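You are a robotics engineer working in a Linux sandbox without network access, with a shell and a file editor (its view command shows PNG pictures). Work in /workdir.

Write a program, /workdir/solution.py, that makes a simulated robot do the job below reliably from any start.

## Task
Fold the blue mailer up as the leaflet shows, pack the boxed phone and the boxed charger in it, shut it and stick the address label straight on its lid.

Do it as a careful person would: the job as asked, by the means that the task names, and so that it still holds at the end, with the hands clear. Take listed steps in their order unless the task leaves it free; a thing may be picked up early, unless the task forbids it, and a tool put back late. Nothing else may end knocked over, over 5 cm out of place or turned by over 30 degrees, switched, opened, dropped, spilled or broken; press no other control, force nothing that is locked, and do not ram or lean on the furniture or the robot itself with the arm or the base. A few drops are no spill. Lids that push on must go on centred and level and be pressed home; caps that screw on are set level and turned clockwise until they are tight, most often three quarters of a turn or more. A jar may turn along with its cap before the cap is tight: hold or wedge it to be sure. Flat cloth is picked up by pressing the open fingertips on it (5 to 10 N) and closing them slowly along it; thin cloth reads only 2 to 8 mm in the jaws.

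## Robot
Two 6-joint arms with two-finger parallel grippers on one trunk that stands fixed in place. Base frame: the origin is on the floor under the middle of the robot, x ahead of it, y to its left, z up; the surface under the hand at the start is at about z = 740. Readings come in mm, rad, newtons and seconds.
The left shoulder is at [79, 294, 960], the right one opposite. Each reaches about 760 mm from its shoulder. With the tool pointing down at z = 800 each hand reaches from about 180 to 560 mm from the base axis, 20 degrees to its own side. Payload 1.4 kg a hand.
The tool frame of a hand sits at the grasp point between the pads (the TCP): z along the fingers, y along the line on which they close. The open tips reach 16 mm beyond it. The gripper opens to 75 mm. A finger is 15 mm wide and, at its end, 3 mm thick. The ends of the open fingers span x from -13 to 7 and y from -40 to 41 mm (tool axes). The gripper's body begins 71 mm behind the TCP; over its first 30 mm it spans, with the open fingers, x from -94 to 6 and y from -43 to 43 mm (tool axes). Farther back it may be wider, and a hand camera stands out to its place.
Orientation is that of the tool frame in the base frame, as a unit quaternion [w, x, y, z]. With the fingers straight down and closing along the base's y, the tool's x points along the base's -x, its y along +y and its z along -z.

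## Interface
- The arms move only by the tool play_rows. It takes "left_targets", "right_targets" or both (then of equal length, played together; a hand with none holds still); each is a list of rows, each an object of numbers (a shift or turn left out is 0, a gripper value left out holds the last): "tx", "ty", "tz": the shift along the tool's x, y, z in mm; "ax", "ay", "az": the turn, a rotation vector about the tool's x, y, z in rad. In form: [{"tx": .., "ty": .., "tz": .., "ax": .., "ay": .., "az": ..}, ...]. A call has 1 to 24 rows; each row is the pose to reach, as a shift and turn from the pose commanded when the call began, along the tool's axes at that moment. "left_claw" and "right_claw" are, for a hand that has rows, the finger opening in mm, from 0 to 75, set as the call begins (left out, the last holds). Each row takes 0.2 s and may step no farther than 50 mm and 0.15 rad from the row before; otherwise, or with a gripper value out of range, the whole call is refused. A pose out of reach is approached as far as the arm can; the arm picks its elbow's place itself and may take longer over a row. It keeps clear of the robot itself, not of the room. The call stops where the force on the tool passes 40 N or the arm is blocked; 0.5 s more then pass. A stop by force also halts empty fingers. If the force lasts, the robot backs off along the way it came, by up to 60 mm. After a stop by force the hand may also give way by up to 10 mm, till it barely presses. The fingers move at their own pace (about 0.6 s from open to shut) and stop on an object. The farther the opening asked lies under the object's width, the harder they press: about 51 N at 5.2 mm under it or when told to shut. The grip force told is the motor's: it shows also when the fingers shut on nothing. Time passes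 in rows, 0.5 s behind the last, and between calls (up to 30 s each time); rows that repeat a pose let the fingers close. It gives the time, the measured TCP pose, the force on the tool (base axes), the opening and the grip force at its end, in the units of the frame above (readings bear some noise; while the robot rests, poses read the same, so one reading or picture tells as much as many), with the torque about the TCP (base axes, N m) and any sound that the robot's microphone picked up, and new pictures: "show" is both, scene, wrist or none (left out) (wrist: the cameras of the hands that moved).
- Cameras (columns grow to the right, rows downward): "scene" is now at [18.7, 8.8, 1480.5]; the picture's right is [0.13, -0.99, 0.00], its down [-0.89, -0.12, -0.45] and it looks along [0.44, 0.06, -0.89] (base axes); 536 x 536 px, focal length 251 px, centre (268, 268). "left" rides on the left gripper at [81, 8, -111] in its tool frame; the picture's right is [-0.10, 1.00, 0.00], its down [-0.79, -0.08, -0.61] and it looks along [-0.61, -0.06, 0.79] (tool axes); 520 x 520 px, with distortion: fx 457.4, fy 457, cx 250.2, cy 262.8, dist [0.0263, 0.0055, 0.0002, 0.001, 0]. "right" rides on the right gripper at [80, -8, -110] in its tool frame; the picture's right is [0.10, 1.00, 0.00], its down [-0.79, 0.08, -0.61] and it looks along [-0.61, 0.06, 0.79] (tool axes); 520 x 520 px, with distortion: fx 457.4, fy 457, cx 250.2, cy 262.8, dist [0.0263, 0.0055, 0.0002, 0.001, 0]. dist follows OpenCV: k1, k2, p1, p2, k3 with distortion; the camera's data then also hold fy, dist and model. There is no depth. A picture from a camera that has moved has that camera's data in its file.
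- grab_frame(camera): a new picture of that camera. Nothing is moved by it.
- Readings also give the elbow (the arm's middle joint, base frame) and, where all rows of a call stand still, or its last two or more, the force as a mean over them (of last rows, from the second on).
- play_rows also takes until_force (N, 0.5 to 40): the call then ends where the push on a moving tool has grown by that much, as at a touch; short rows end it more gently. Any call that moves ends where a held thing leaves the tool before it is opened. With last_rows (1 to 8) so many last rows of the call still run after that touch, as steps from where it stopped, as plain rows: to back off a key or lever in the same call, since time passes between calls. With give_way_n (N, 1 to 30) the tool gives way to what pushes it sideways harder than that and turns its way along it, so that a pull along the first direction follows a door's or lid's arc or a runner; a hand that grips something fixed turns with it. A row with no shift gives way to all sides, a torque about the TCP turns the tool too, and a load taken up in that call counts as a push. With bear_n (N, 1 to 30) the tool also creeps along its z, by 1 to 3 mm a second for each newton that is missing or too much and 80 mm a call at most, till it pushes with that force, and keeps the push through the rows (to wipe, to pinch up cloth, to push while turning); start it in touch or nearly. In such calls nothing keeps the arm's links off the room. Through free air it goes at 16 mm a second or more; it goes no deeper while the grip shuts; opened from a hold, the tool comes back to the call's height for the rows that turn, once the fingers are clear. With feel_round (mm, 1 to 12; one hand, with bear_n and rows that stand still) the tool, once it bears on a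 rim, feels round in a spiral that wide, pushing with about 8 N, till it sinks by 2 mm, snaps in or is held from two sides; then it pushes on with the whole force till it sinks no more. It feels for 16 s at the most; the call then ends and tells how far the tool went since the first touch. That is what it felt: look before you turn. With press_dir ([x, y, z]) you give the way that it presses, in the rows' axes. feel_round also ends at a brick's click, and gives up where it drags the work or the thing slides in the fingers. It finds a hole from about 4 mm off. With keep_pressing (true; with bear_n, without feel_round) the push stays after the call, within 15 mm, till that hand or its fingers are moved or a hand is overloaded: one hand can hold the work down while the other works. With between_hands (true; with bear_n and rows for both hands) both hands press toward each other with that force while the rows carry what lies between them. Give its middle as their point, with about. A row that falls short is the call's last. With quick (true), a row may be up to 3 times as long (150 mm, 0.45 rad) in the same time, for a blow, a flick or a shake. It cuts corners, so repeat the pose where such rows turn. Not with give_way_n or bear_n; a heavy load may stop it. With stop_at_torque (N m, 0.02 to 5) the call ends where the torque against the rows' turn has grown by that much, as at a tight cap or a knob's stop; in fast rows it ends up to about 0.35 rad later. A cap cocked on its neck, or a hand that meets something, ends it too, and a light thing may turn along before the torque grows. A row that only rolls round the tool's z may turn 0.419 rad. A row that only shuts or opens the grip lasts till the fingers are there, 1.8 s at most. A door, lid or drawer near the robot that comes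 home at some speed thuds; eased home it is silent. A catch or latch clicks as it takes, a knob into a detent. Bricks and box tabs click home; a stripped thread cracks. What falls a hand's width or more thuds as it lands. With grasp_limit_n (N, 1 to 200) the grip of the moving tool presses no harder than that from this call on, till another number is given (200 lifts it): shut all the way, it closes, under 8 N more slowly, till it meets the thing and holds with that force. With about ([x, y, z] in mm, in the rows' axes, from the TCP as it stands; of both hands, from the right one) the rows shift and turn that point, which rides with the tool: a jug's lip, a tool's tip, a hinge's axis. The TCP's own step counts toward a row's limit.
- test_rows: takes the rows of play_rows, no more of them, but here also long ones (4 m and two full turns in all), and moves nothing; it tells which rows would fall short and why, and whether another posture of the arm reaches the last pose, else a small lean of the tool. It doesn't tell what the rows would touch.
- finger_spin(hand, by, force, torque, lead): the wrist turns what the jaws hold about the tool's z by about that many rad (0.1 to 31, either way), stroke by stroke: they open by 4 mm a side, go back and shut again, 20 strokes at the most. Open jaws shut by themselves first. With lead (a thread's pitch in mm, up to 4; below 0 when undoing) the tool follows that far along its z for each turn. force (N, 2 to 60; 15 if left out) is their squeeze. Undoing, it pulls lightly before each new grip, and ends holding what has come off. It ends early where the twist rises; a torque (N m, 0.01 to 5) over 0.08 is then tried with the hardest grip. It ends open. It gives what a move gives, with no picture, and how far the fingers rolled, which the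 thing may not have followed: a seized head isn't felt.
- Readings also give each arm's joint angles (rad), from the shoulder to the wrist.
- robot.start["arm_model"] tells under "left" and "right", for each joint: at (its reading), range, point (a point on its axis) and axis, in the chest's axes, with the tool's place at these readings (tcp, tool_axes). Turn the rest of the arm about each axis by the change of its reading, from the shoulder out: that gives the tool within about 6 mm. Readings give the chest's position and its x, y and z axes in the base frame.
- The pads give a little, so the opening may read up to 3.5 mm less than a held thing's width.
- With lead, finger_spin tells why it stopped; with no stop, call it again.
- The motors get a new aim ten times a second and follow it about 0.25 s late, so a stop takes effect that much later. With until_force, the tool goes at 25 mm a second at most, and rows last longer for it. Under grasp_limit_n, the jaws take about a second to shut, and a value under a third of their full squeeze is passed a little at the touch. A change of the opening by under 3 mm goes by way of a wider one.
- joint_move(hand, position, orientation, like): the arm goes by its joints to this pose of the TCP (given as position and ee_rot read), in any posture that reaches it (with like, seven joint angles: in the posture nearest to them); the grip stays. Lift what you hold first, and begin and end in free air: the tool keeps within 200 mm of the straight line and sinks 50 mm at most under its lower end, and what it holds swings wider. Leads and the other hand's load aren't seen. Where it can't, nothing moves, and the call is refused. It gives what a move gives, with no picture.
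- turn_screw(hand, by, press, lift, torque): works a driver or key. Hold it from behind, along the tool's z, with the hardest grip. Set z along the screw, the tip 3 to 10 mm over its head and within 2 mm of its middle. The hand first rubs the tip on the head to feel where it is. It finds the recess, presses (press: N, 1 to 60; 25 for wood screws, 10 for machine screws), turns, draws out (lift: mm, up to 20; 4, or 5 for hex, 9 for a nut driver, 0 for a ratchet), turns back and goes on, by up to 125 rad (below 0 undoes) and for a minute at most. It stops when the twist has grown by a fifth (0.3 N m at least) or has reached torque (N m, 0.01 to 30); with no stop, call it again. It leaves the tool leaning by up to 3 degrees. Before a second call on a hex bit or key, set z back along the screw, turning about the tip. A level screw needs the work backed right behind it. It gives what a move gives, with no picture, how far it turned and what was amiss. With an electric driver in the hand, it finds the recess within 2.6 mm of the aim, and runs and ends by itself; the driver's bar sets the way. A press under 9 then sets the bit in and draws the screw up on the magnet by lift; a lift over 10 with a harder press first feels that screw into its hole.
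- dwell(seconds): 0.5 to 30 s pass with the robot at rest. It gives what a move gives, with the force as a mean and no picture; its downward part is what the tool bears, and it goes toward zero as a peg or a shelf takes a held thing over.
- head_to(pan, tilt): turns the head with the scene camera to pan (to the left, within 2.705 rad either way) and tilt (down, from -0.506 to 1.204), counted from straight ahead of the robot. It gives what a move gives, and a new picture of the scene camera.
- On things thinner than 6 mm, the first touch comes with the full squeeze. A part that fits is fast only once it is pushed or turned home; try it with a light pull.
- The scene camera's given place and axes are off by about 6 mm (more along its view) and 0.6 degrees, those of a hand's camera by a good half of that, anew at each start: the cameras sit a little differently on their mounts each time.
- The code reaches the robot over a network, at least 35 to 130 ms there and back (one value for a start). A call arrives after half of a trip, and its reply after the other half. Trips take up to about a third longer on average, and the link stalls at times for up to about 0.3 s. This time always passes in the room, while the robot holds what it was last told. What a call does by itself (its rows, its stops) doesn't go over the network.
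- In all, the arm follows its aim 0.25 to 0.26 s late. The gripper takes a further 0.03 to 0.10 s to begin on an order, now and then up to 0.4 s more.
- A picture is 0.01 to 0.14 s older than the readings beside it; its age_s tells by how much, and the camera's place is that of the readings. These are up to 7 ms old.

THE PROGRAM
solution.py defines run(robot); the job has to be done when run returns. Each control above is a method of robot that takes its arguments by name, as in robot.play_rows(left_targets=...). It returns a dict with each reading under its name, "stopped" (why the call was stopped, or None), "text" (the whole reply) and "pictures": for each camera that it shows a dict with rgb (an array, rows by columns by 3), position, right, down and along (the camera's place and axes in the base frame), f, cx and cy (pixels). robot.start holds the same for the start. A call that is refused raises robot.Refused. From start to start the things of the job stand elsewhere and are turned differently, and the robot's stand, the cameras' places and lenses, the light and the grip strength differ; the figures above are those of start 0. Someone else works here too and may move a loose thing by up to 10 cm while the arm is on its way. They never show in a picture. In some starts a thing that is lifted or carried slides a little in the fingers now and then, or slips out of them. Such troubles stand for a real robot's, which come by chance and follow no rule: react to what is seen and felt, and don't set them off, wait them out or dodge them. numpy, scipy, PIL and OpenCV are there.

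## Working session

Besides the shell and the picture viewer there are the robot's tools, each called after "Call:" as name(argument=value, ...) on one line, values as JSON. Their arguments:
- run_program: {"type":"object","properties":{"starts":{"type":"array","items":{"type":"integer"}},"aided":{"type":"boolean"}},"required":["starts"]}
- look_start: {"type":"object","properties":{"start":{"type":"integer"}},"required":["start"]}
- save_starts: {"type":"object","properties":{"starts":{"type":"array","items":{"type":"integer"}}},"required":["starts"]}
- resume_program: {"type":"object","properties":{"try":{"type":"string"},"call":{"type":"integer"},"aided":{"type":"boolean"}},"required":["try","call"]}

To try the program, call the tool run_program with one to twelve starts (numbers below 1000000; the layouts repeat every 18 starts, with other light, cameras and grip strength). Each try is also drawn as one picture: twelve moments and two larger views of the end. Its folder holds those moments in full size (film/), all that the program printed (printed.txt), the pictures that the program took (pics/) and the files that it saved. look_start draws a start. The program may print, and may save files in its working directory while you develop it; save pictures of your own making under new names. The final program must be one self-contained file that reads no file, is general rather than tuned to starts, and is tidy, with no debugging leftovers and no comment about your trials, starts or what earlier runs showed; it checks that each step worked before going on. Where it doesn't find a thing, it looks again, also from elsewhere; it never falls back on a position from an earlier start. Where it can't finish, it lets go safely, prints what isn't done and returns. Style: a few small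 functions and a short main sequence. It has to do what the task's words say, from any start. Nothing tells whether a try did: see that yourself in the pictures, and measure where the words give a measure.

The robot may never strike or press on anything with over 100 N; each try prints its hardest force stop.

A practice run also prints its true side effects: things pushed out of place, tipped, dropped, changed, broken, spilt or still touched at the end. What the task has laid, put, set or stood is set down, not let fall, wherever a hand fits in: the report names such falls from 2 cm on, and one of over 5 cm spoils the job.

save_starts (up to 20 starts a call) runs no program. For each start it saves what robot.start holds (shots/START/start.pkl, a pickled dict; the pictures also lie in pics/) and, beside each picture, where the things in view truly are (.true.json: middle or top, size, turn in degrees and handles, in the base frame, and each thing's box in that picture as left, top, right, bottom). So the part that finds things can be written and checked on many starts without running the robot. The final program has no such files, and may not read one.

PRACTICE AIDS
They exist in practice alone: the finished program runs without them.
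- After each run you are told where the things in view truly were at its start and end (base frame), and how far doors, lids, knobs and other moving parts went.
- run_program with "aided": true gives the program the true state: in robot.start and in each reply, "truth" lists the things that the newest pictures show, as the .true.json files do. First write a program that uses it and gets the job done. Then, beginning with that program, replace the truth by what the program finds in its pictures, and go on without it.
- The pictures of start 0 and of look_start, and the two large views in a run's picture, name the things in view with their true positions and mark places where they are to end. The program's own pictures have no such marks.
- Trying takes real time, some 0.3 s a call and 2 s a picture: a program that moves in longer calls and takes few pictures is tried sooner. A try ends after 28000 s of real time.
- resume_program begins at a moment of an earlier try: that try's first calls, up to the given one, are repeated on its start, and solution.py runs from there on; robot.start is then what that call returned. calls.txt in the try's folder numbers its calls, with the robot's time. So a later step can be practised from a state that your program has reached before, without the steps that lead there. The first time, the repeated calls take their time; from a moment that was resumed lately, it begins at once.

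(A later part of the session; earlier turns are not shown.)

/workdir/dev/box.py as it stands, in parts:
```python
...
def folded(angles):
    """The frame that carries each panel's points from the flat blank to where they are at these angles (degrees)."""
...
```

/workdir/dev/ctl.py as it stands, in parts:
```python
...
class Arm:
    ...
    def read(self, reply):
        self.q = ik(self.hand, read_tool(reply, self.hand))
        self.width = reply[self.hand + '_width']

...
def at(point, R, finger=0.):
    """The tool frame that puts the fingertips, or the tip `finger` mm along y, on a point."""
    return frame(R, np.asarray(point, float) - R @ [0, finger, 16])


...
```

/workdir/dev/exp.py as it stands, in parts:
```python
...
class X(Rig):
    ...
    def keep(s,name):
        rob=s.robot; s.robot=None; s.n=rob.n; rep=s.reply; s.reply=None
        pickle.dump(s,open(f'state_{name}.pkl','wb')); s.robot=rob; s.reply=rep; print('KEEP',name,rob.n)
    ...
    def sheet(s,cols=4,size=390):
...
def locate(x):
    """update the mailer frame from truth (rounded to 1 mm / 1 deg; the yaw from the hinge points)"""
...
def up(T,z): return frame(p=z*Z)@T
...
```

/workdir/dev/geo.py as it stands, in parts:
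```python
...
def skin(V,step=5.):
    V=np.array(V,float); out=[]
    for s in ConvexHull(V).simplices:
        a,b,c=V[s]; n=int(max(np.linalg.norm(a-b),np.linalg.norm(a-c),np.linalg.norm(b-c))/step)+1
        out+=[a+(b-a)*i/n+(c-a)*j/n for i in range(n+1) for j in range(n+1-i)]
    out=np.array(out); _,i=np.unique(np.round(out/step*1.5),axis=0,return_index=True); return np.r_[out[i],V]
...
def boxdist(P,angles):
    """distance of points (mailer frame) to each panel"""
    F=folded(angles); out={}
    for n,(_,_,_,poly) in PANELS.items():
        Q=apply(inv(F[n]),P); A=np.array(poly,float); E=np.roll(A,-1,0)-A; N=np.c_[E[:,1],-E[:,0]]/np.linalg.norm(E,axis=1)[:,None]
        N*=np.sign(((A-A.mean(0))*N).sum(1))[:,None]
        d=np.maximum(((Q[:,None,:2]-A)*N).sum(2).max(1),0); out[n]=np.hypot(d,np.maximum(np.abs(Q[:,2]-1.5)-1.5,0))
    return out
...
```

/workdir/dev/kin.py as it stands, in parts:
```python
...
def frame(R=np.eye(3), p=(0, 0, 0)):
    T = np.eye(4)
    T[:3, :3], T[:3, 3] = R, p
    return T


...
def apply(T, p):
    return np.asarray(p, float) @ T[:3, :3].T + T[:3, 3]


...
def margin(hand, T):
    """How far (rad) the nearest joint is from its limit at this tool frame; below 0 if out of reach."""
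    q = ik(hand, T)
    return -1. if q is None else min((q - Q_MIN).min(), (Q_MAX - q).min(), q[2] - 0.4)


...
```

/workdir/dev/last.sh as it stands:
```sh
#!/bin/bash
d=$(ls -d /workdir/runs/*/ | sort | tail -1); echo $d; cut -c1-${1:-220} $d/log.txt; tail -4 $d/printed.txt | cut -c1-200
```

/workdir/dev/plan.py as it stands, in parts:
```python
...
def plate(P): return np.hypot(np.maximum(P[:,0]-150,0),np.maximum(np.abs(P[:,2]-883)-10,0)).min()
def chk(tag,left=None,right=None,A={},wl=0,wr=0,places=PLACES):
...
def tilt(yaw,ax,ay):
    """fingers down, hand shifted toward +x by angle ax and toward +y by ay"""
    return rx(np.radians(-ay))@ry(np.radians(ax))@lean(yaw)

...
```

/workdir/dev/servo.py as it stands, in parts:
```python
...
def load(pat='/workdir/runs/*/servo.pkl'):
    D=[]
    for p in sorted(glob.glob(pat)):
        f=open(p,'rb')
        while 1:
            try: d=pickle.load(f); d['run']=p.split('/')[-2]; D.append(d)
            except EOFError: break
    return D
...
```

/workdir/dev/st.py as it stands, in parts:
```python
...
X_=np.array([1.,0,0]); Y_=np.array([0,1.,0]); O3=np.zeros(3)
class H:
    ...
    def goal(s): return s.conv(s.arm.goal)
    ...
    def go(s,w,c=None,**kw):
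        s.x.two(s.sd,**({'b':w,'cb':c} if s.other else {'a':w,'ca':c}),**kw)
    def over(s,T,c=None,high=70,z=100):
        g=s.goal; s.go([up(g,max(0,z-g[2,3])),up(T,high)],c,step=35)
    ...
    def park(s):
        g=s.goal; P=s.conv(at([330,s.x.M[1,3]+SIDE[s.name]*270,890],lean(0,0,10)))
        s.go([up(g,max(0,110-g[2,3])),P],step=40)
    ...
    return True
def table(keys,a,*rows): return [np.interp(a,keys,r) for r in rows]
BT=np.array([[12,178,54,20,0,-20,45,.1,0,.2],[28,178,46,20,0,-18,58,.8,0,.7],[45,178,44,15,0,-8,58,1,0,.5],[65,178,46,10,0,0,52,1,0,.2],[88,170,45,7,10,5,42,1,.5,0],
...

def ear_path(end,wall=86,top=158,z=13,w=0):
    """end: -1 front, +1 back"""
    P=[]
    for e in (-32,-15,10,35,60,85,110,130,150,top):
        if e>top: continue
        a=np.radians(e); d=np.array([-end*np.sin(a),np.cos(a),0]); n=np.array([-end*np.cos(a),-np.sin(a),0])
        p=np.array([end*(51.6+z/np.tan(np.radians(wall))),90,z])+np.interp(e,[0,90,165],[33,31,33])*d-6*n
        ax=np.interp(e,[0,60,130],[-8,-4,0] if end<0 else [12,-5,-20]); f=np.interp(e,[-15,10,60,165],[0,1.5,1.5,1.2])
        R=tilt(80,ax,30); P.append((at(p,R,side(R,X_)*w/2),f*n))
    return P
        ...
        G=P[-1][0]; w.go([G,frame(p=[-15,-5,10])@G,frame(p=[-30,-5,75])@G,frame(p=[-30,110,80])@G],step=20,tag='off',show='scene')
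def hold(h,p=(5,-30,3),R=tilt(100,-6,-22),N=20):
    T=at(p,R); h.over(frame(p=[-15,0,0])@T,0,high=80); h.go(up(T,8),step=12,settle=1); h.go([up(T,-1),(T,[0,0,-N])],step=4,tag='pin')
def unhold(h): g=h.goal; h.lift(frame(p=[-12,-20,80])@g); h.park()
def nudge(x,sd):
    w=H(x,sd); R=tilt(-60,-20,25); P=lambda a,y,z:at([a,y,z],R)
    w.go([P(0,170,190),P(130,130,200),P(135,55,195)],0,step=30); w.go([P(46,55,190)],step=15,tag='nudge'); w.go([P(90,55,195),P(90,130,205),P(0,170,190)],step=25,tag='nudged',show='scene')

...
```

View /workdir/v/s0.png

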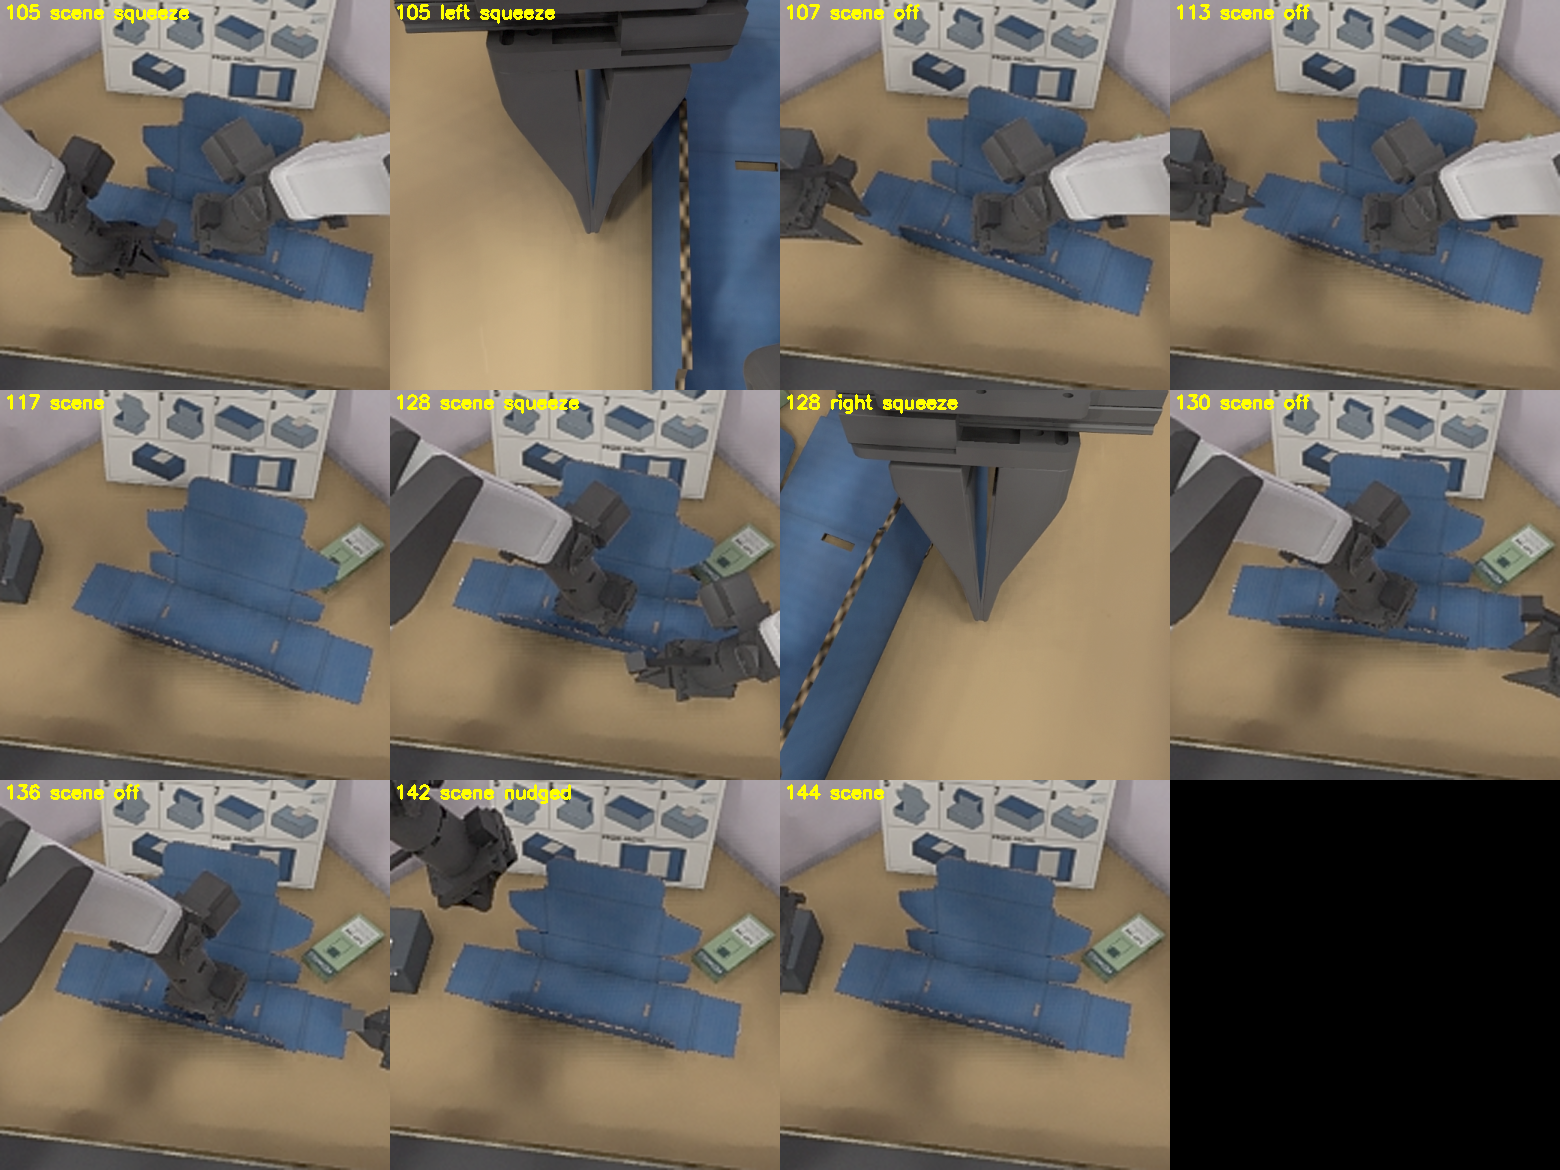

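```bash
cd /workdir/dev
cat > t.py <<'E'
import json,glob,numpy as np
for k in range(18):
    T={}
    for f in glob.glob(f'/workdir/shots/{k}/pics/*.true.json'):
        d=json.load(open(f)); d=d if isinstance(d,list) else d.get('things',d)
        for t in d: T[t['name']]=t
    def g(n):
        t=T.get(n)
        return '      -       ' if not t else '%4d %4d %4d'%(*(t.get('centre') or t.get('top'))[:2],t['yaw']+(90 if n=='blue mailer' else 0))
    print('%2d'%k,' | '.join(g(n) for n in ('blue mailer','label feeder','address label','boxed phone','boxed charger')),'|',*[f"{n}:{T[n].get('centre')}" for n in T if 'leaf' in n])
print(T['label feeder'],T['address label'])
E
python t.py; sed -n 1,40p lay.py | cut -c1-200
```

```text
 0  376   36    4 |  457  384  -90 |  414  384  -90 |  547 -158   46 |  366 -279   77 |
 1  463  248   -8 |       -        |  390  582  -79 |  478 -124  -39 |  563   17  147 |
 2  428  134   17 |       -        |  444  425  -80 |  393 -251  -35 |  574 -226  -20 |
 3  367   50   -6 |       -        |  468  358 -101 |  354 -320  104 |  474 -181  -45 |
 4  440  -14  -15 |       -        |  462  419 -104 |  364 -302   64 |  546 -330  -28 |
 5  419  102  -31 |       -        |  375  544  -94 |  368 -188  177 |  546 -204   47 |
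 6  364   65   33 |       -        |  397  407  -68 |  240 -214  -38 |  351 -260  174 |
 7  420   10   11 |       -        |  353  388 -109 |  402 -365   33 |  501 -314  -18 |
 8  440   92   20 |       -        |  416  495  -69 |  627 -104 -108 |  430 -237    1 |
 9  317   37  -30 |       -        |  405  331  -70 |  257 -281  -20 |  465 -353  142 |
10  416   26   18 |       -        |  425  374 -102 |  413 -379   -5 |  514 -248  -82 |
11  371  120  -27 |       -        |  394  444 -105 |  282 -300   60 |  437 -247   45 |
12  390  119   28 |       -        |  327  424 -105 |  291 -231  127 |  499 -257 -146 |
13  410   77  -10 |       -        |  366  457  -85 |  329 -210  108 |  478 -219  -45 |
14  403   11  -21 |       -        |  356  364  -72 |  408 -277  -83 |  563 -248   -2 |
15  295   89   37 |       -        |  293  396  -57 |  254 -272  104 |  449 -210 -104 |
16  413   56   36 |       -        |  451  334  -66 |  326 -315  -23 |  474 -217  163 |
17  362  111  -16 |       -        |  393  434  -82 |  363 -242  -59 |  548 -146  154 |
import sys,json,glob,pickle; sys.path.insert(0,'/workdir/dev')
from tmpl import *
def layout(s):
    T={}
    for f in glob.glob(f'/workdir/shots/{s}/pics/*.true.json'):
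        for t in json.load(open(f))['things']: T[t['name']]=t
    return T
def rect(t):
    a=np.radians(t['yaw']); c=np.array(t['centre'][:2]); R=rz(a)[:2,:2]
    return np.array([c+R@[i*t['size'][0]/2,j*t['size'][1]/2] for i,j in ((1,1),(1,-1),(-1,-1),(-1,1))])
if __name__=='__main__':
    ims=[]
    for s in range(18):
        st=pickle.load(open(f'/workdir/shots/{s}/start.pkl','rb')); p=st['pictures']['scene']; T=layout(s)
        sc=.3; im=rectify(p,cam_frame(p),xr=(50,900),yr=(-700,800),z=740,s=sc)[:,:,::-1].copy()
        px=lambda P:np.round(np.c_[(800-P[:,1])*sc,(900-P[:,0])*sc]).astype(np.int32)
        for n in ('boxed phone','boxed charger','label feeder','address label','mailer leaflet'):
            if n in T: cv2.polylines(im,[px(rect(T[n]))],True,(0,0,255))
        m=T['blue mailer']; M=frame(rz(np.radians(m['yaw']+90)),m['centre']); H=np.array([[*q,0] for q in HALF if q]); H=np.r_[H,H[::-1]*[1,-1,1]]
        cv2.polylines(im,[px(apply(M,H))],True,(0,255,255))
        for y in (300,-300,0): cv2.circle(im,tuple(px(np.array([[60,y]]))[0].tolist()),3,(0,255,0),-1)
        cv2.putText(im,f"{s}: {m['centre'][:2]} {m['yaw']+90:.0f}",(4,14),0,.5,(0,255,255),1); ims.append(im)
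    cv2.imwrite('/workdir/v/a.png',np.vstack([np.hstack(ims[i:i+3]) for i in range(0,18,3)]))Traceback (most recent call last):
  File "/workdir/dev/t.py", line 11, in <module>
    print(T['label feeder'],T['address label'])
          ~^^^^^^^^^^^^^^^^
KeyError: 'label feeder'
```

```bash
cd /workdir/dev; cat > srch.py <<'E'
from plan import *
import itertools
def hand(w=0,step=7):
    F=np.r_[geo.skin(geo.box((-6,6),(0,3),(16,))+geo.box((-40,6),(0,10),(-25,)),step),geo.skin(geo.box((-40,6),(0,10),(-25,))+geo.box((-70,6),(0,24),(-62,)),step*1.5)]+[0,w/2,0]
    return np.r_[F,F*[1,-1,1],geo.skin(geo.box((-94,6),(-43,43),(-71,-101)),14),geo.skin(geo.box((-70,-20),(-57,57),(-73,-88)),12) if w<45 else F[:1],geo.skin(geo.box((72,105),(-20,20),(-138,-105)),16),geo.skin(geo.box((-20,80),(-4,4),(-128,-120)),16),geo.skin(geo.cyl([-44,0,-100],[-44,0,-195],30),20)]
PL=[(360,-70),(410,-70),(360,70),(410,70)]
def search(tag,p,A,yaws,axs,ays,w=0,fs=0,skip=14,other=None,places=PL,n=3,ignore=(),feeder=True):
    H=hand(w); out=[]; F=folded(A); far=H[:,2]<16-skip
    tree=None if other is None else geo.cKDTree(apply(other,hand(0)))
    for yaw,ax,ay in itertools.product(yaws,axs,ays):
        R=tilt(yaw,ax,ay); T=at(p,R,0 if np.isscalar(fs) else np.sign(R[:,1]@fs)*w/2)
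        m=min(margin('left',frame(p=[*q,740])@T) for q in places)
        if m<.05: continue
        Q=apply(T,H); D=geo.boxdist(Q[far],A); c,nm=min(((d.min(),str(k)) for k,d in D.items() if k not in ignore))
        low=Q[(Q[:,1]>240),2].min(initial=200) if feeder else 200; o=200 if tree is None else tree.query(Q)[0].min()
        pl=plate(Q+[min(q[0] for q in places),0,740])
        out.append((min(m/.2,c/6,(low-55)/30,o/50,pl/55),yaw,ax,ay,m,c,nm,low,o,pl))
    out.sort(reverse=True)
    for o in out[:n]: print(f'{tag:8s} s{o[0]:.2f} yaw{o[1]} ax{o[2]} ay{o[3]} m{o[4]:.2f} c{o[5]:.0f} {o[6]} low{o[7]:.0f} o{o[8]:.0f} pl{o[9]:.0f}')
E
cat > t.py <<'E'
from srch import *
Hd=at([0,-55,3],tilt(90,0,-22))
for e in (-20,10,45,90,125,155):
    a=np.radians(e); p=np.array([52.5,90,13])+32*np.array([-np.sin(a),np.cos(a),0])+7*np.array([np.cos(a),np.sin(a),0])
    search(f'be{e}',p,{'back':85,'front':85,('back ear',1):e,('front ear',1):90},(-20,0,20,35,50,65),(-35,-25,-15,0,12),(25,32,40,48),other=Hd)
E
time python t.py
```

```text
be-20    s0.00 yaw35 ax12 ay25 m0.28 c0 ('back ear', 1) low65 o116 pl210
be-20    s0.00 yaw35 ax0 ay25 m0.75 c0 ('back ear', 1) low70 o106 pl183
be-20    s0.00 yaw35 ax-15 ay25 m0.93 c0 ('back ear', 1) low73 o91 pl146
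be10     s0.60 yaw0 ax12 ay48 m0.23 c4 ('back ear', 1) low86 o155 pl187
be10     s0.51 yaw0 ax12 ay40 m0.30 c3 ('back ear', 1) low116 o142 pl186
be10     s0.46 yaw20 ax12 ay32 m0.35 c3 ('back ear', 1) low125 o137 pl186
be45     s1.15 yaw0 ax0 ay48 m0.70 c7 ('back ear', 1) low95 o147 pl140
be45     s1.02 yaw0 ax12 ay48 m0.35 c10 ('back ear', 1) low86 o145 pl168
be45     s0.74 yaw0 ax12 ay40 m0.41 c4 ('wing', 1) low116 o131 pl167
be90     s1.85 yaw-20 ax-35 ay48 m0.37 c11 ('back ear', 1) low124 o112 pl104
be90     s1.63 yaw-20 ax-35 ay40 m0.38 c10 ('back ear', 1) low200 o98 pl98
be90     s1.51 yaw0 ax-35 ay48 m0.39 c10 ('back ear', 1) low107 o122 pl83
be125    s1.14 yaw50 ax-25 ay40 m0.39 c7 ('front ear', 1) low114 o74 pl92
be125    s1.12 yaw65 ax-15 ay40 m0.22 c8 ('inner', 1) low101 o81 pl133
be125    s1.07 yaw35 ax-25 ay48 m0.55 c6 ('inner', 1) low89 o100 pl82
be155    s0.77 yaw20 ax-35 ay48 m0.45 c5 ('front ear', 1) low113 o96 pl85
be155    s0.53 yaw65 ax-25 ay40 m0.11 c4 ('inner', 1) low120 o58 pl121
be155    s0.46 yaw35 ax-35 ay48 m0.44 c3 ('front ear', 1) low100 o78 pl85
real	0m20.316s
user	0m18.975s
sys	0m0.107s
```

```bash
cd /workdir/dev; python - <<'E'
s=open('st.py').read()
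a=s.index('def ear_path'); b=s.index('def hold(')
s=s[:a]+'''def back_ear_path(wall=86,top=158,z=13):
    P=[]
    for e in (-32,-15,10,35,60,85,110,130,145,top):
        a=np.radians(e); d=np.array([-np.sin(a),np.cos(a),0]); n=np.array([-np.cos(a),-np.sin(a),0])
        yaw,ax,ay=table([10,45,90,125,155],e,[10,5,15,38,35],[12,5,-15,-25,-31],[44,46,44,42,44]); f=np.interp(e,[-15,10,60,165],[0,1.5,1.5,1.2])
        P.append((at(np.array([52.5,90,z])+32*d-7*n,tilt(yaw,ax,ay)),f*n))
    return P
def back_ear(x,sd):
    w=H(x,sd); P=back_ear_path(); A=P[0][0]
    w.go([up(w.goal,max(0,70-w.goal[2,3])),frame(p=[-20,55,70])@A,frame(p=[0,35,12])@A],0,step=30); w.go(A,step=12,settle=1)
    w.go(P[1:6],step=8,tag='e85'); w.go(P[6:],step=6,tag='e158',show='both')
    G=P[-1][0]; w.go([G,frame(p=[-25,-3,8])@G,frame(p=[-45,20,40])@G,frame(p=[-45,70,80])@G],step=20,tag='off')
def front_ear_path(gape=62):
    R=tilt(-90,0,25); g=side(R,X_)*gape/2
    return [(at([a,b,20],R,g),np.array([fx,fy,0])) for a,b,fx,fy in ((-82,124,0,0),(-60,126,1,0),(-38,122,1.5,-.5),(-25,112,1,-1.2),(-21,97,0,-1.5),(-22,80,0,-1.2),(-23,64,0,-.5))]
def front_ear(x,sd):
    w=H(x,sd); P=front_ear_path(); A=P[0][0]
    w.over(frame(p=[0,25,0])@A,62,high=65,z=90); w.go(A,step=15,settle=1)
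    w.go(P[1:5],step=8,tag='e90'); w.go(P[5:],step=6,tag='e130')
    G=at([-50,64,20],tilt(-90,0,25)); w.go(G,0,step=4,hold=5,grasp_limit_n=25,tag='squeeze',show='both')
    G=frame(p=[14,0,0])@G; w.go(G,44,hold=2,grasp_limit_n=200); w.go([up(G,60),frame(p=[0,90,80])@G],step=20,tag='off',show='scene')
'''+s[b:]
s=s.replace("def hold(h,p=(5,-30,3),R=tilt(100,-6,-22),N=20):","def hold(h,p=(0,-45,3),R=tilt(90,-3,-20),N=20):")
open('st.py','w').write(s)
E
cat > t.py <<'E'
from plan import *
src=open('st.py').read(); X_=np.array([1.,0,0])
side=lambda R,d:np.sign(R[:,1]@d)
exec(src[src.index('def table'):src.index('BT=')]); exec(src[src.index('def back_ear_path'):src.index('def hold(')])
PL=[(380,30),(360,-70),(410,-70),(360,70),(410,70)]
Hd=at([0,-45,3],tilt(90,-3,-20))
for (T,f),e in zip(front_ear_path(),(-5,0,40,70,90,125,150)): chk(f'f{e}',T,Hd,{'back':82,'front':84,('front ear',1):e,('back ear',1):85},wl=62,places=PL)
for (T,f),e in zip(back_ear_path(),(-12,-12,10,35,60,85,110,130,145,158)): chk(f'b{e}',T,Hd,{'back':82,'front':84,('back ear',1):e},places=PL)
E
python t.py | cut -c1-200
cat > ../solution.py <<'E'
import sys; sys.path.insert(0,'/workdir/dev')
from st import *
def run(robot):
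    x=X.load(robot,'051_start0/state_walls.pkl'); locate(x)
    try:
        for sd in (1,-1):
            w=H(x,sd); h=H(x,sd,True)
            hold(h); back_ear(x,sd); front_ear(x,sd); w.park(); unhold(h); locate(x); x.keep(f'ears{sd}')
        nudge(x,1); H(x,1).park(); locate(x); x.keep('ears')
    finally: x.sheet()
E
```

```text
f-5       lm 0.49 0.65 0.82 0.37 0.57 plate[62, 42, 92, 42, 92] rm 1.16 0.91 0.98 1.15 1.03 | fing~body:63 body~body:69 | 
f0        lm 0.58 0.71 0.89 0.46 0.66 rm 1.16 0.91 0.98 1.15 1.03 | fing~body:65 body~body:68 | l.fing~front ear+:0
f40       lm 0.67 0.80 0.99 0.55 0.76 rm 1.16 0.91 0.98 1.15 1.03 | fing~body:61 body~body:64 | l.fing~front ear+:0
f70       lm 0.74 0.87 1.07 0.61 0.78 rm 1.16 0.91 0.98 1.15 1.03 | fing~body:51 body~body:54 | l.fing~front ear+:0
f90       lm 0.78 0.93 1.13 0.64 0.83 rm 1.16 0.91 0.98 1.15 1.03 | fing~body:37 body~body:40 | l.fing~front ear+:0
f125      lm 0.80 0.98 1.18 0.66 0.87 rm 1.16 0.91 0.98 1.15 1.03 | fing~body:21 body~body:24 | l.fing~front ear+:0
f150      lm 0.83 1.03 1.17 0.68 0.89 rm 1.16 0.91 0.98 1.15 1.03 | fing~body:6 body~body:9 | 
b-12      lm 0.44 0.73 0.24 0.44 0.13 wall490 rm 1.16 0.91 0.98 1.15 1.03 |  | 
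b-12      lm 0.47 0.75 0.38 0.46 0.19 wall488 rm 1.16 0.91 0.98 1.15 1.03 |  | l.fing~back ear+:0
b10       lm 0.52 0.75 0.56 0.50 0.27 rm 1.16 0.91 0.98 1.15 1.03 |  | l.fing~back ear+:2
b35       lm 0.74 0.74 0.74 0.72 0.54 rm 1.16 0.91 0.98 1.15 1.03 |  | l.fing~back ear+:5
b60       lm 0.75 0.81 0.80 0.74 0.74 rm 1.16 0.91 0.98 1.15 1.03 |  | l.body~wing+:4
b85       lm 0.82 0.86 0.93 0.78 0.78 rm 1.16 0.91 0.98 1.15 1.03 |  | l.body~wing+:4
b110      lm 0.71 0.72 0.85 0.63 0.85 rm 1.16 0.91 0.98 1.15 1.03 |  | 
b130      lm 0.62 0.58 0.63 0.53 0.75 rm 1.16 0.91 0.98 1.15 1.03 |  | 
b145      lm 0.60 0.56 0.61 0.50 0.72 rm 1.16 0.91 0.98 1.15 1.03 | cam~body:74 | 
b158      lm 0.60 0.56 0.61 0.50 0.71 rm 1.16 0.91 0.98 1.15 1.03 | cam~body:69 | l.body~wing+:5
```

```bash
cd /workdir/dev; python - <<'E'
s=open('st.py').read()
a=s.index('def front_ear_path'); b=s.index('def front_ear(')
s=s[:a]+'''def front_ear_path(gape=62):
    P=[]
    for a,b,ay,fx,fy in ((-82,124,25,0,0),(-60,126,25,1,0),(-38,122,25,1.5,-.5),(-25,112,28,1,-1.2),(-21,97,32,0,-1.5),(-22,80,32,0,-1.2),(-23,64,32,0,-.5)):
        R=tilt(-90,0,ay); P.append((at([a,b,23],R,side(R,X_)*gape/2),np.array([fx,fy,0])))
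    return P
'''+s[b:]
s=s.replace("G=at([-50,64,20],tilt(-90,0,25))","G=at([-50,64,23],tilt(-90,0,32))")
s=s.replace("def hold(h,p=(0,-45,3),R=tilt(90,-3,-20),N=20):\n    T=at(p,R); h.over(frame(p=[-15,0,0])@T,0,high=80)","def hold(h,p=(0,-45,3),R=tilt(90,-3,-20),N=20,w=0):\n    T=at(p,R); h.over(frame(p=[-15,0,0])@T,w,high=80)")
open('st.py','w').write(s)
E
sed -i 's/hold(h); back_ear/hold(h,(-5,-140,3),tilt(90,0,-12),w=60); back_ear/' ../solution.py
```

```text
(no output)
```

Call:
resume_program(try="051_start0", call=95, aided=true)

```text
start 0: the program ran to its end; ended at 333 s after 50 calls; force stops 0; side effects: none; picture: runs/052_start0/film.png
truly, at the start (base frame, mm): blue mailer middle [376.0, 36.0, 741.0], turned -86.0 degrees; boxed phone middle [547.0, -158.0, 749.0], turned 46.0 degrees; blue mailer inside top [380.0, 37.0, 743.0], turned -86.0 degrees; boxed charger middle [366.0, -279.0, 750.0], turned 77.0 degrees; address label middle [414.0, 384.0, 815.0], turned -90.0 degrees; blue mailer left wall top middle [363.0, 196.0, 741.0], turned to -0.0 degrees (shut 90.0, open 0.0); blue mailer left outer wall middle [366.0, 161.0, 741.0], turned to -0.0 degrees (shut 90.0, open 0.0); blue mailer left inner wall middle [360.0, 229.0, 741.0], turned to -0.0 degrees (shut 90.0, open 0.0); blue mailer left front ear middle [286.0, 142.0, 741.0], turned to -0.0 degrees (shut 90.0, open 0.0); blue mailer left back ear middle [448.0, 155.0, 741.0], turned to 0.0 degrees (shut 90.0, open 0.0); blue mailer front wall middle [293.0, 30.0, 741.0], turned to 0.0 degrees (shut 90.0, open 0.0); blue mailer right front ear middle [303.0, -82.0, 741.0], turned to -0.0 degrees (shut 90.0, open 0.0); blue mailer back wall middle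 [459.0, 43.0, 741.0], turned to -0.0 degrees (shut 90.0, open 0.0); blue mailer left lid wing middle [531.0, 154.0, 741.0], turned to 0.0 degrees (shut 90.0, open 0.0); label feeder middle [457.0, 384.0, 777.0], turned -90.0 degrees; blue mailer right inner wall middle [391.0, -157.0, 741.0], turned to -0.0 degrees (shut 90.0, open 0.0)
truly, at the end (base frame, mm): blue mailer middle [342.0, 33.0, 741.0], turned -110.0 degrees; boxed phone middle [547.0, -157.0, 749.0], turned 46.0 degrees; blue mailer inside top [346.0, 32.0, 743.0], turned -110.0 degrees; boxed charger middle [366.0, -279.0, 750.0], turned 77.0 degrees; blue mailer right lid wing middle [396.0, -99.0, 845.0], turned to -1.5 degrees (shut 90.0, open 0.0); blue mailer right inner wall middle [275.0, -148.0, 742.0], turned to 0.1 degrees (shut 90.0, open 0.0); label feeder middle [457.0, 384.0, 777.0], turned -90.0 degrees; blue mailer right back ear middle [357.0, -91.0, 772.0], turned to 17.5 degrees (shut 90.0, open 0.0); blue mailer left inner wall middle [410.0, 215.0, 742.0], turned to 0.0 degrees (shut 90.0, open 0.0); blue mailer right wall top middle [287.0, -116.0, 742.0], turned to 0.4 degrees (shut 90.0, open 0.0); blue mailer left wall top middle [398.0, 183.0, 742.0], turned to 0.9 degrees (shut 90.0, open 0.0); blue mailer left front ear middle [344.0, 129.0, 774.0], turned to 88.9 degrees (shut 90.0, open 0.0); blue mailer right outer wall middle [299.0, -84.0, 742.0], turned to 0.2 degrees (shut 90.0, open 0.0); blue mailer left outer wall middle [386.0, 150.0, 742.0], turned to 0.0 degrees (shut 90.0, open 0.0); blue mailer right front ear middle [250.0, -52.0, 771.0], turned to -5.0 degrees (shut 90.0, open 0.0); blue mailer left back ear middle [414.0, 105.0, 778.0], turned to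 83.4 degrees (shut 90.0, open 0.0)
truly, parts that move: blue mailer left wall top turns from 90 (shut) to 0 (open) degrees: -0 at the start, -0 to 0.9 on the way, 0.9 at the end; blue mailer left outer wall turns from 90 (shut) to 0 (open) degrees: -0 at the start, -0.1 to 2 on the way, 0 at the end; blue mailer left inner wall turns from 90 (shut) to 0 (open) degrees: -0 at the start, -0 to 0.1 on the way, 0 at the end; blue mailer left front ear turns from 90 (shut) to 0 (open) degrees: -0 at the start, -13.4 to 158.4 on the way, 88.9 at the end; blue mailer left back ear turns from 90 (shut) to 0 (open) degrees: 0 at the start, -27.1 to 155.8 on the way, 83.4 at the end; blue mailer front wall turns from 90 (shut) to 0 (open) degrees: 0 at the start, 0 to 143.6 on the way, 83.7 at the end; blue mailer right front ear turns from 90 (shut) to 0 (open) degrees: -0 at the start, -13.4 to -0 on the way, -5 at the end; blue mailer back wall turns from 90 (shut) to 0 (open) degrees: -0 at the start, -0 to 147.9 on the way, 67.6 at the end
```

```bash
/workdir/dev/last.sh 210
```

```text
/workdir/runs/052_start0/
    located 96 [381.7  31.7] 0.0 M[382, 32, 742] 0 t0 lfe=-5 rfe=-5
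100 pin        r [  -3.6 -140.7    3.7] e[ 1.4 -0.7  0.7] f[ -0.2   0.1 -19.5] w60 r16 | M[382, 32, 742] 0 t0 F=83 B=82 Lid=1 rfe=-5 rbe=-11 rt=1 
104 e85        l [19.  99.  13.8] e[-2.2 -0.8  0.8] f[-0.  -1.9 -1.2] w0 r6 | M[377, 33, 742] 1 t0 lfe=-5 rfe=-5 lbe=86 rbe=-11 rt=1 
105 e158       l [32.2 65.4 11.6] e[-1.9  2.4 -1.4] f[ 2.1 -2.4 -1. ] w0 r3 | M[377, 33, 742] 1 t0 F=83 B=82 lfe=-5 rfe=-5 lbe=156 rt=1 
106 off        l [ -8.6 134.2  94.7] e[2.4 1.3 1.7] f[-0.2 -0.3 -0.4] w0 r4 | M[377, 33, 742] 1 t0 lfe=-5 rfe=-5 lbe=84 rt=1 
110 e90        l [-56.5  99.4  21.1] e[-4.5  2.4 -1.9] f[ 0.6 -2.1  0.4] w62 r5 | M[386, 30, 742] -2 t0 F=90 lfe=99 rfe=-7 lbe=84 rt=1 l.fing~front ear+:2
111 e130       l [-51.8  64.4  22.1] e[ 2.2  0.4 -0.9] f[-0.5 -0.4  0.5] w62 r4 | M[386, 30, 742] -2 t0 F=80 B=81 lfe=141 rfe=-5 lbe=84 rt=1 
112 squeeze    l [-45.8  63.   23.2] e[ 4.2 -1.   0.2] f[-0.2 -0.7 -1. ] w23 r2 | M[386, 30, 742] -2 t0 F=78 lfe=158 rfe=-5 lbe=84 rbe=-11 rt=1 l.fing~front:0 l.fing~front ear+:0
114 off        l [-35.7 156.4 102.4] e[ 0.3  2.4 -0.6] f[ 0.1 -0.5  0.1] w44 r5 | M[385, 30, 742] -2 t0 lfe=89 rfe=-5 rbe=-11 rt=1 
    located 118 [385.  30.] -2.0 M[385, 30, 742] -2 t0 lfe=89 rfe=-5 rt=1
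KEEP ears1 118
122 pin        l [ -3.8 139.9   2.8] e[ 1.2 -0.1 -0.2] f[ -0.3  -0.1 -19. ] w59 r17 | M[385, 30, 742] -2 t0 F=83 B=80 Lid=1 lfe=89 lbe=84 lt=1 rt=1 
126 e85        r [  34.9 -105.4   14.2] e[13.7 -5.7  1.2] f[-1.7  3.8 -1.4] w0 r7 | M[371, 28, 745] -6 t2 lfe=89 rfe=-5 lbe=84 rbe=30 lo=2 lt=1 rt=1 r.fing~back ear-:0
127 e158       r [ 47.9 -87.8   3.8] e[ 13.9 -24.8  -9.2] f[ 3.4 10.5 -4.6] w0 r12 | M[374, 34, 742] -5 t0 B=85 lfe=89 rfe=-5 lbe=84 rbe=49 rt=1 r.fing~back ear-:0
128 off        r [  -9.9 -134.7   92.8] e[ 1.1 -1.8 -0.2] f[-0.1  0.7 -0.8] w0 r7 | M[344, 42, 742] -15 t0 lfe=100 rfe=-5 lbe=84 rbe=23 ro=1 
132 e90        r [-47.1 -89.9  27.2] e[4.9 7.1 4.2] f[ 0.   0.9 -1.2] w62 r5 | M[344, 42, 742] -15 t0 B=68 lfe=102 rfe=-5 lbe=84 rbe=16 rw=-2 
133 e130       r [-52.  -59.8  23.6] e[2.  4.2 0.6] f[ 0.  -0.  -0.9] w62 r6 | M[344, 42, 742] -15 t0 F=85 B=67 lfe=102 rfe=-5 lbe=84 rbe=18 rw=-2 
134 squeeze    r [-51.4 -64.5  21.5] e[-1.4 -0.5 -1.5] f[ 0.2  0.3 -0.9] w17 r1 | M[344, 42, 742] -15 t0 F=85 B=67 lfe=102 rfe=-5 lbe=84 rbe=18 r.fing~front:1 r.fing~front ear-:1
136 off        r [ -33.7 -157.2  103. ] e[ 2.3 -3.2 -0. ] f[-0.2  0.9 -1. ] w44 r4 | M[344, 42, 742] -15 t0 lfe=102 rfe=-5 lbe=84 rbe=18 rw=-2 
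    located 140 [344.3  42. ] -15.0 M[344, 42, 741] -15 t0 lfe=89 lbe=84 rbe=18 lt=1 rw=-2
KEEP ears-1 140
142 nudge      l [ 44.1  54.5 189.6] e[-1.9 -0.5 -0.4] f[-0.2  0.4  0.5] w0 r8 | M[342, 33, 741] -20 t0 F=84 B=68 Lid=-1 Tk=1 lfe=89 lbe=83 rbe=18 rw=-2 
143 nudged     l [ -0.3 169.4 191.6] e[-0.3 -0.6  1.6] f[ 0.3 -0.3  0.1] w0 r5 | M[342, 33, 741] -20 t0 lfe=89 lbe=83 rbe=18 lt=1 rw=-2 
    located 145 [342.3  33.3] -20.0 M[342, 33, 741] -20 t0 lfe=89 rfe=-5 lbe=83 rbe=18 lt=1 rw=-2
KEEP ears 145
```

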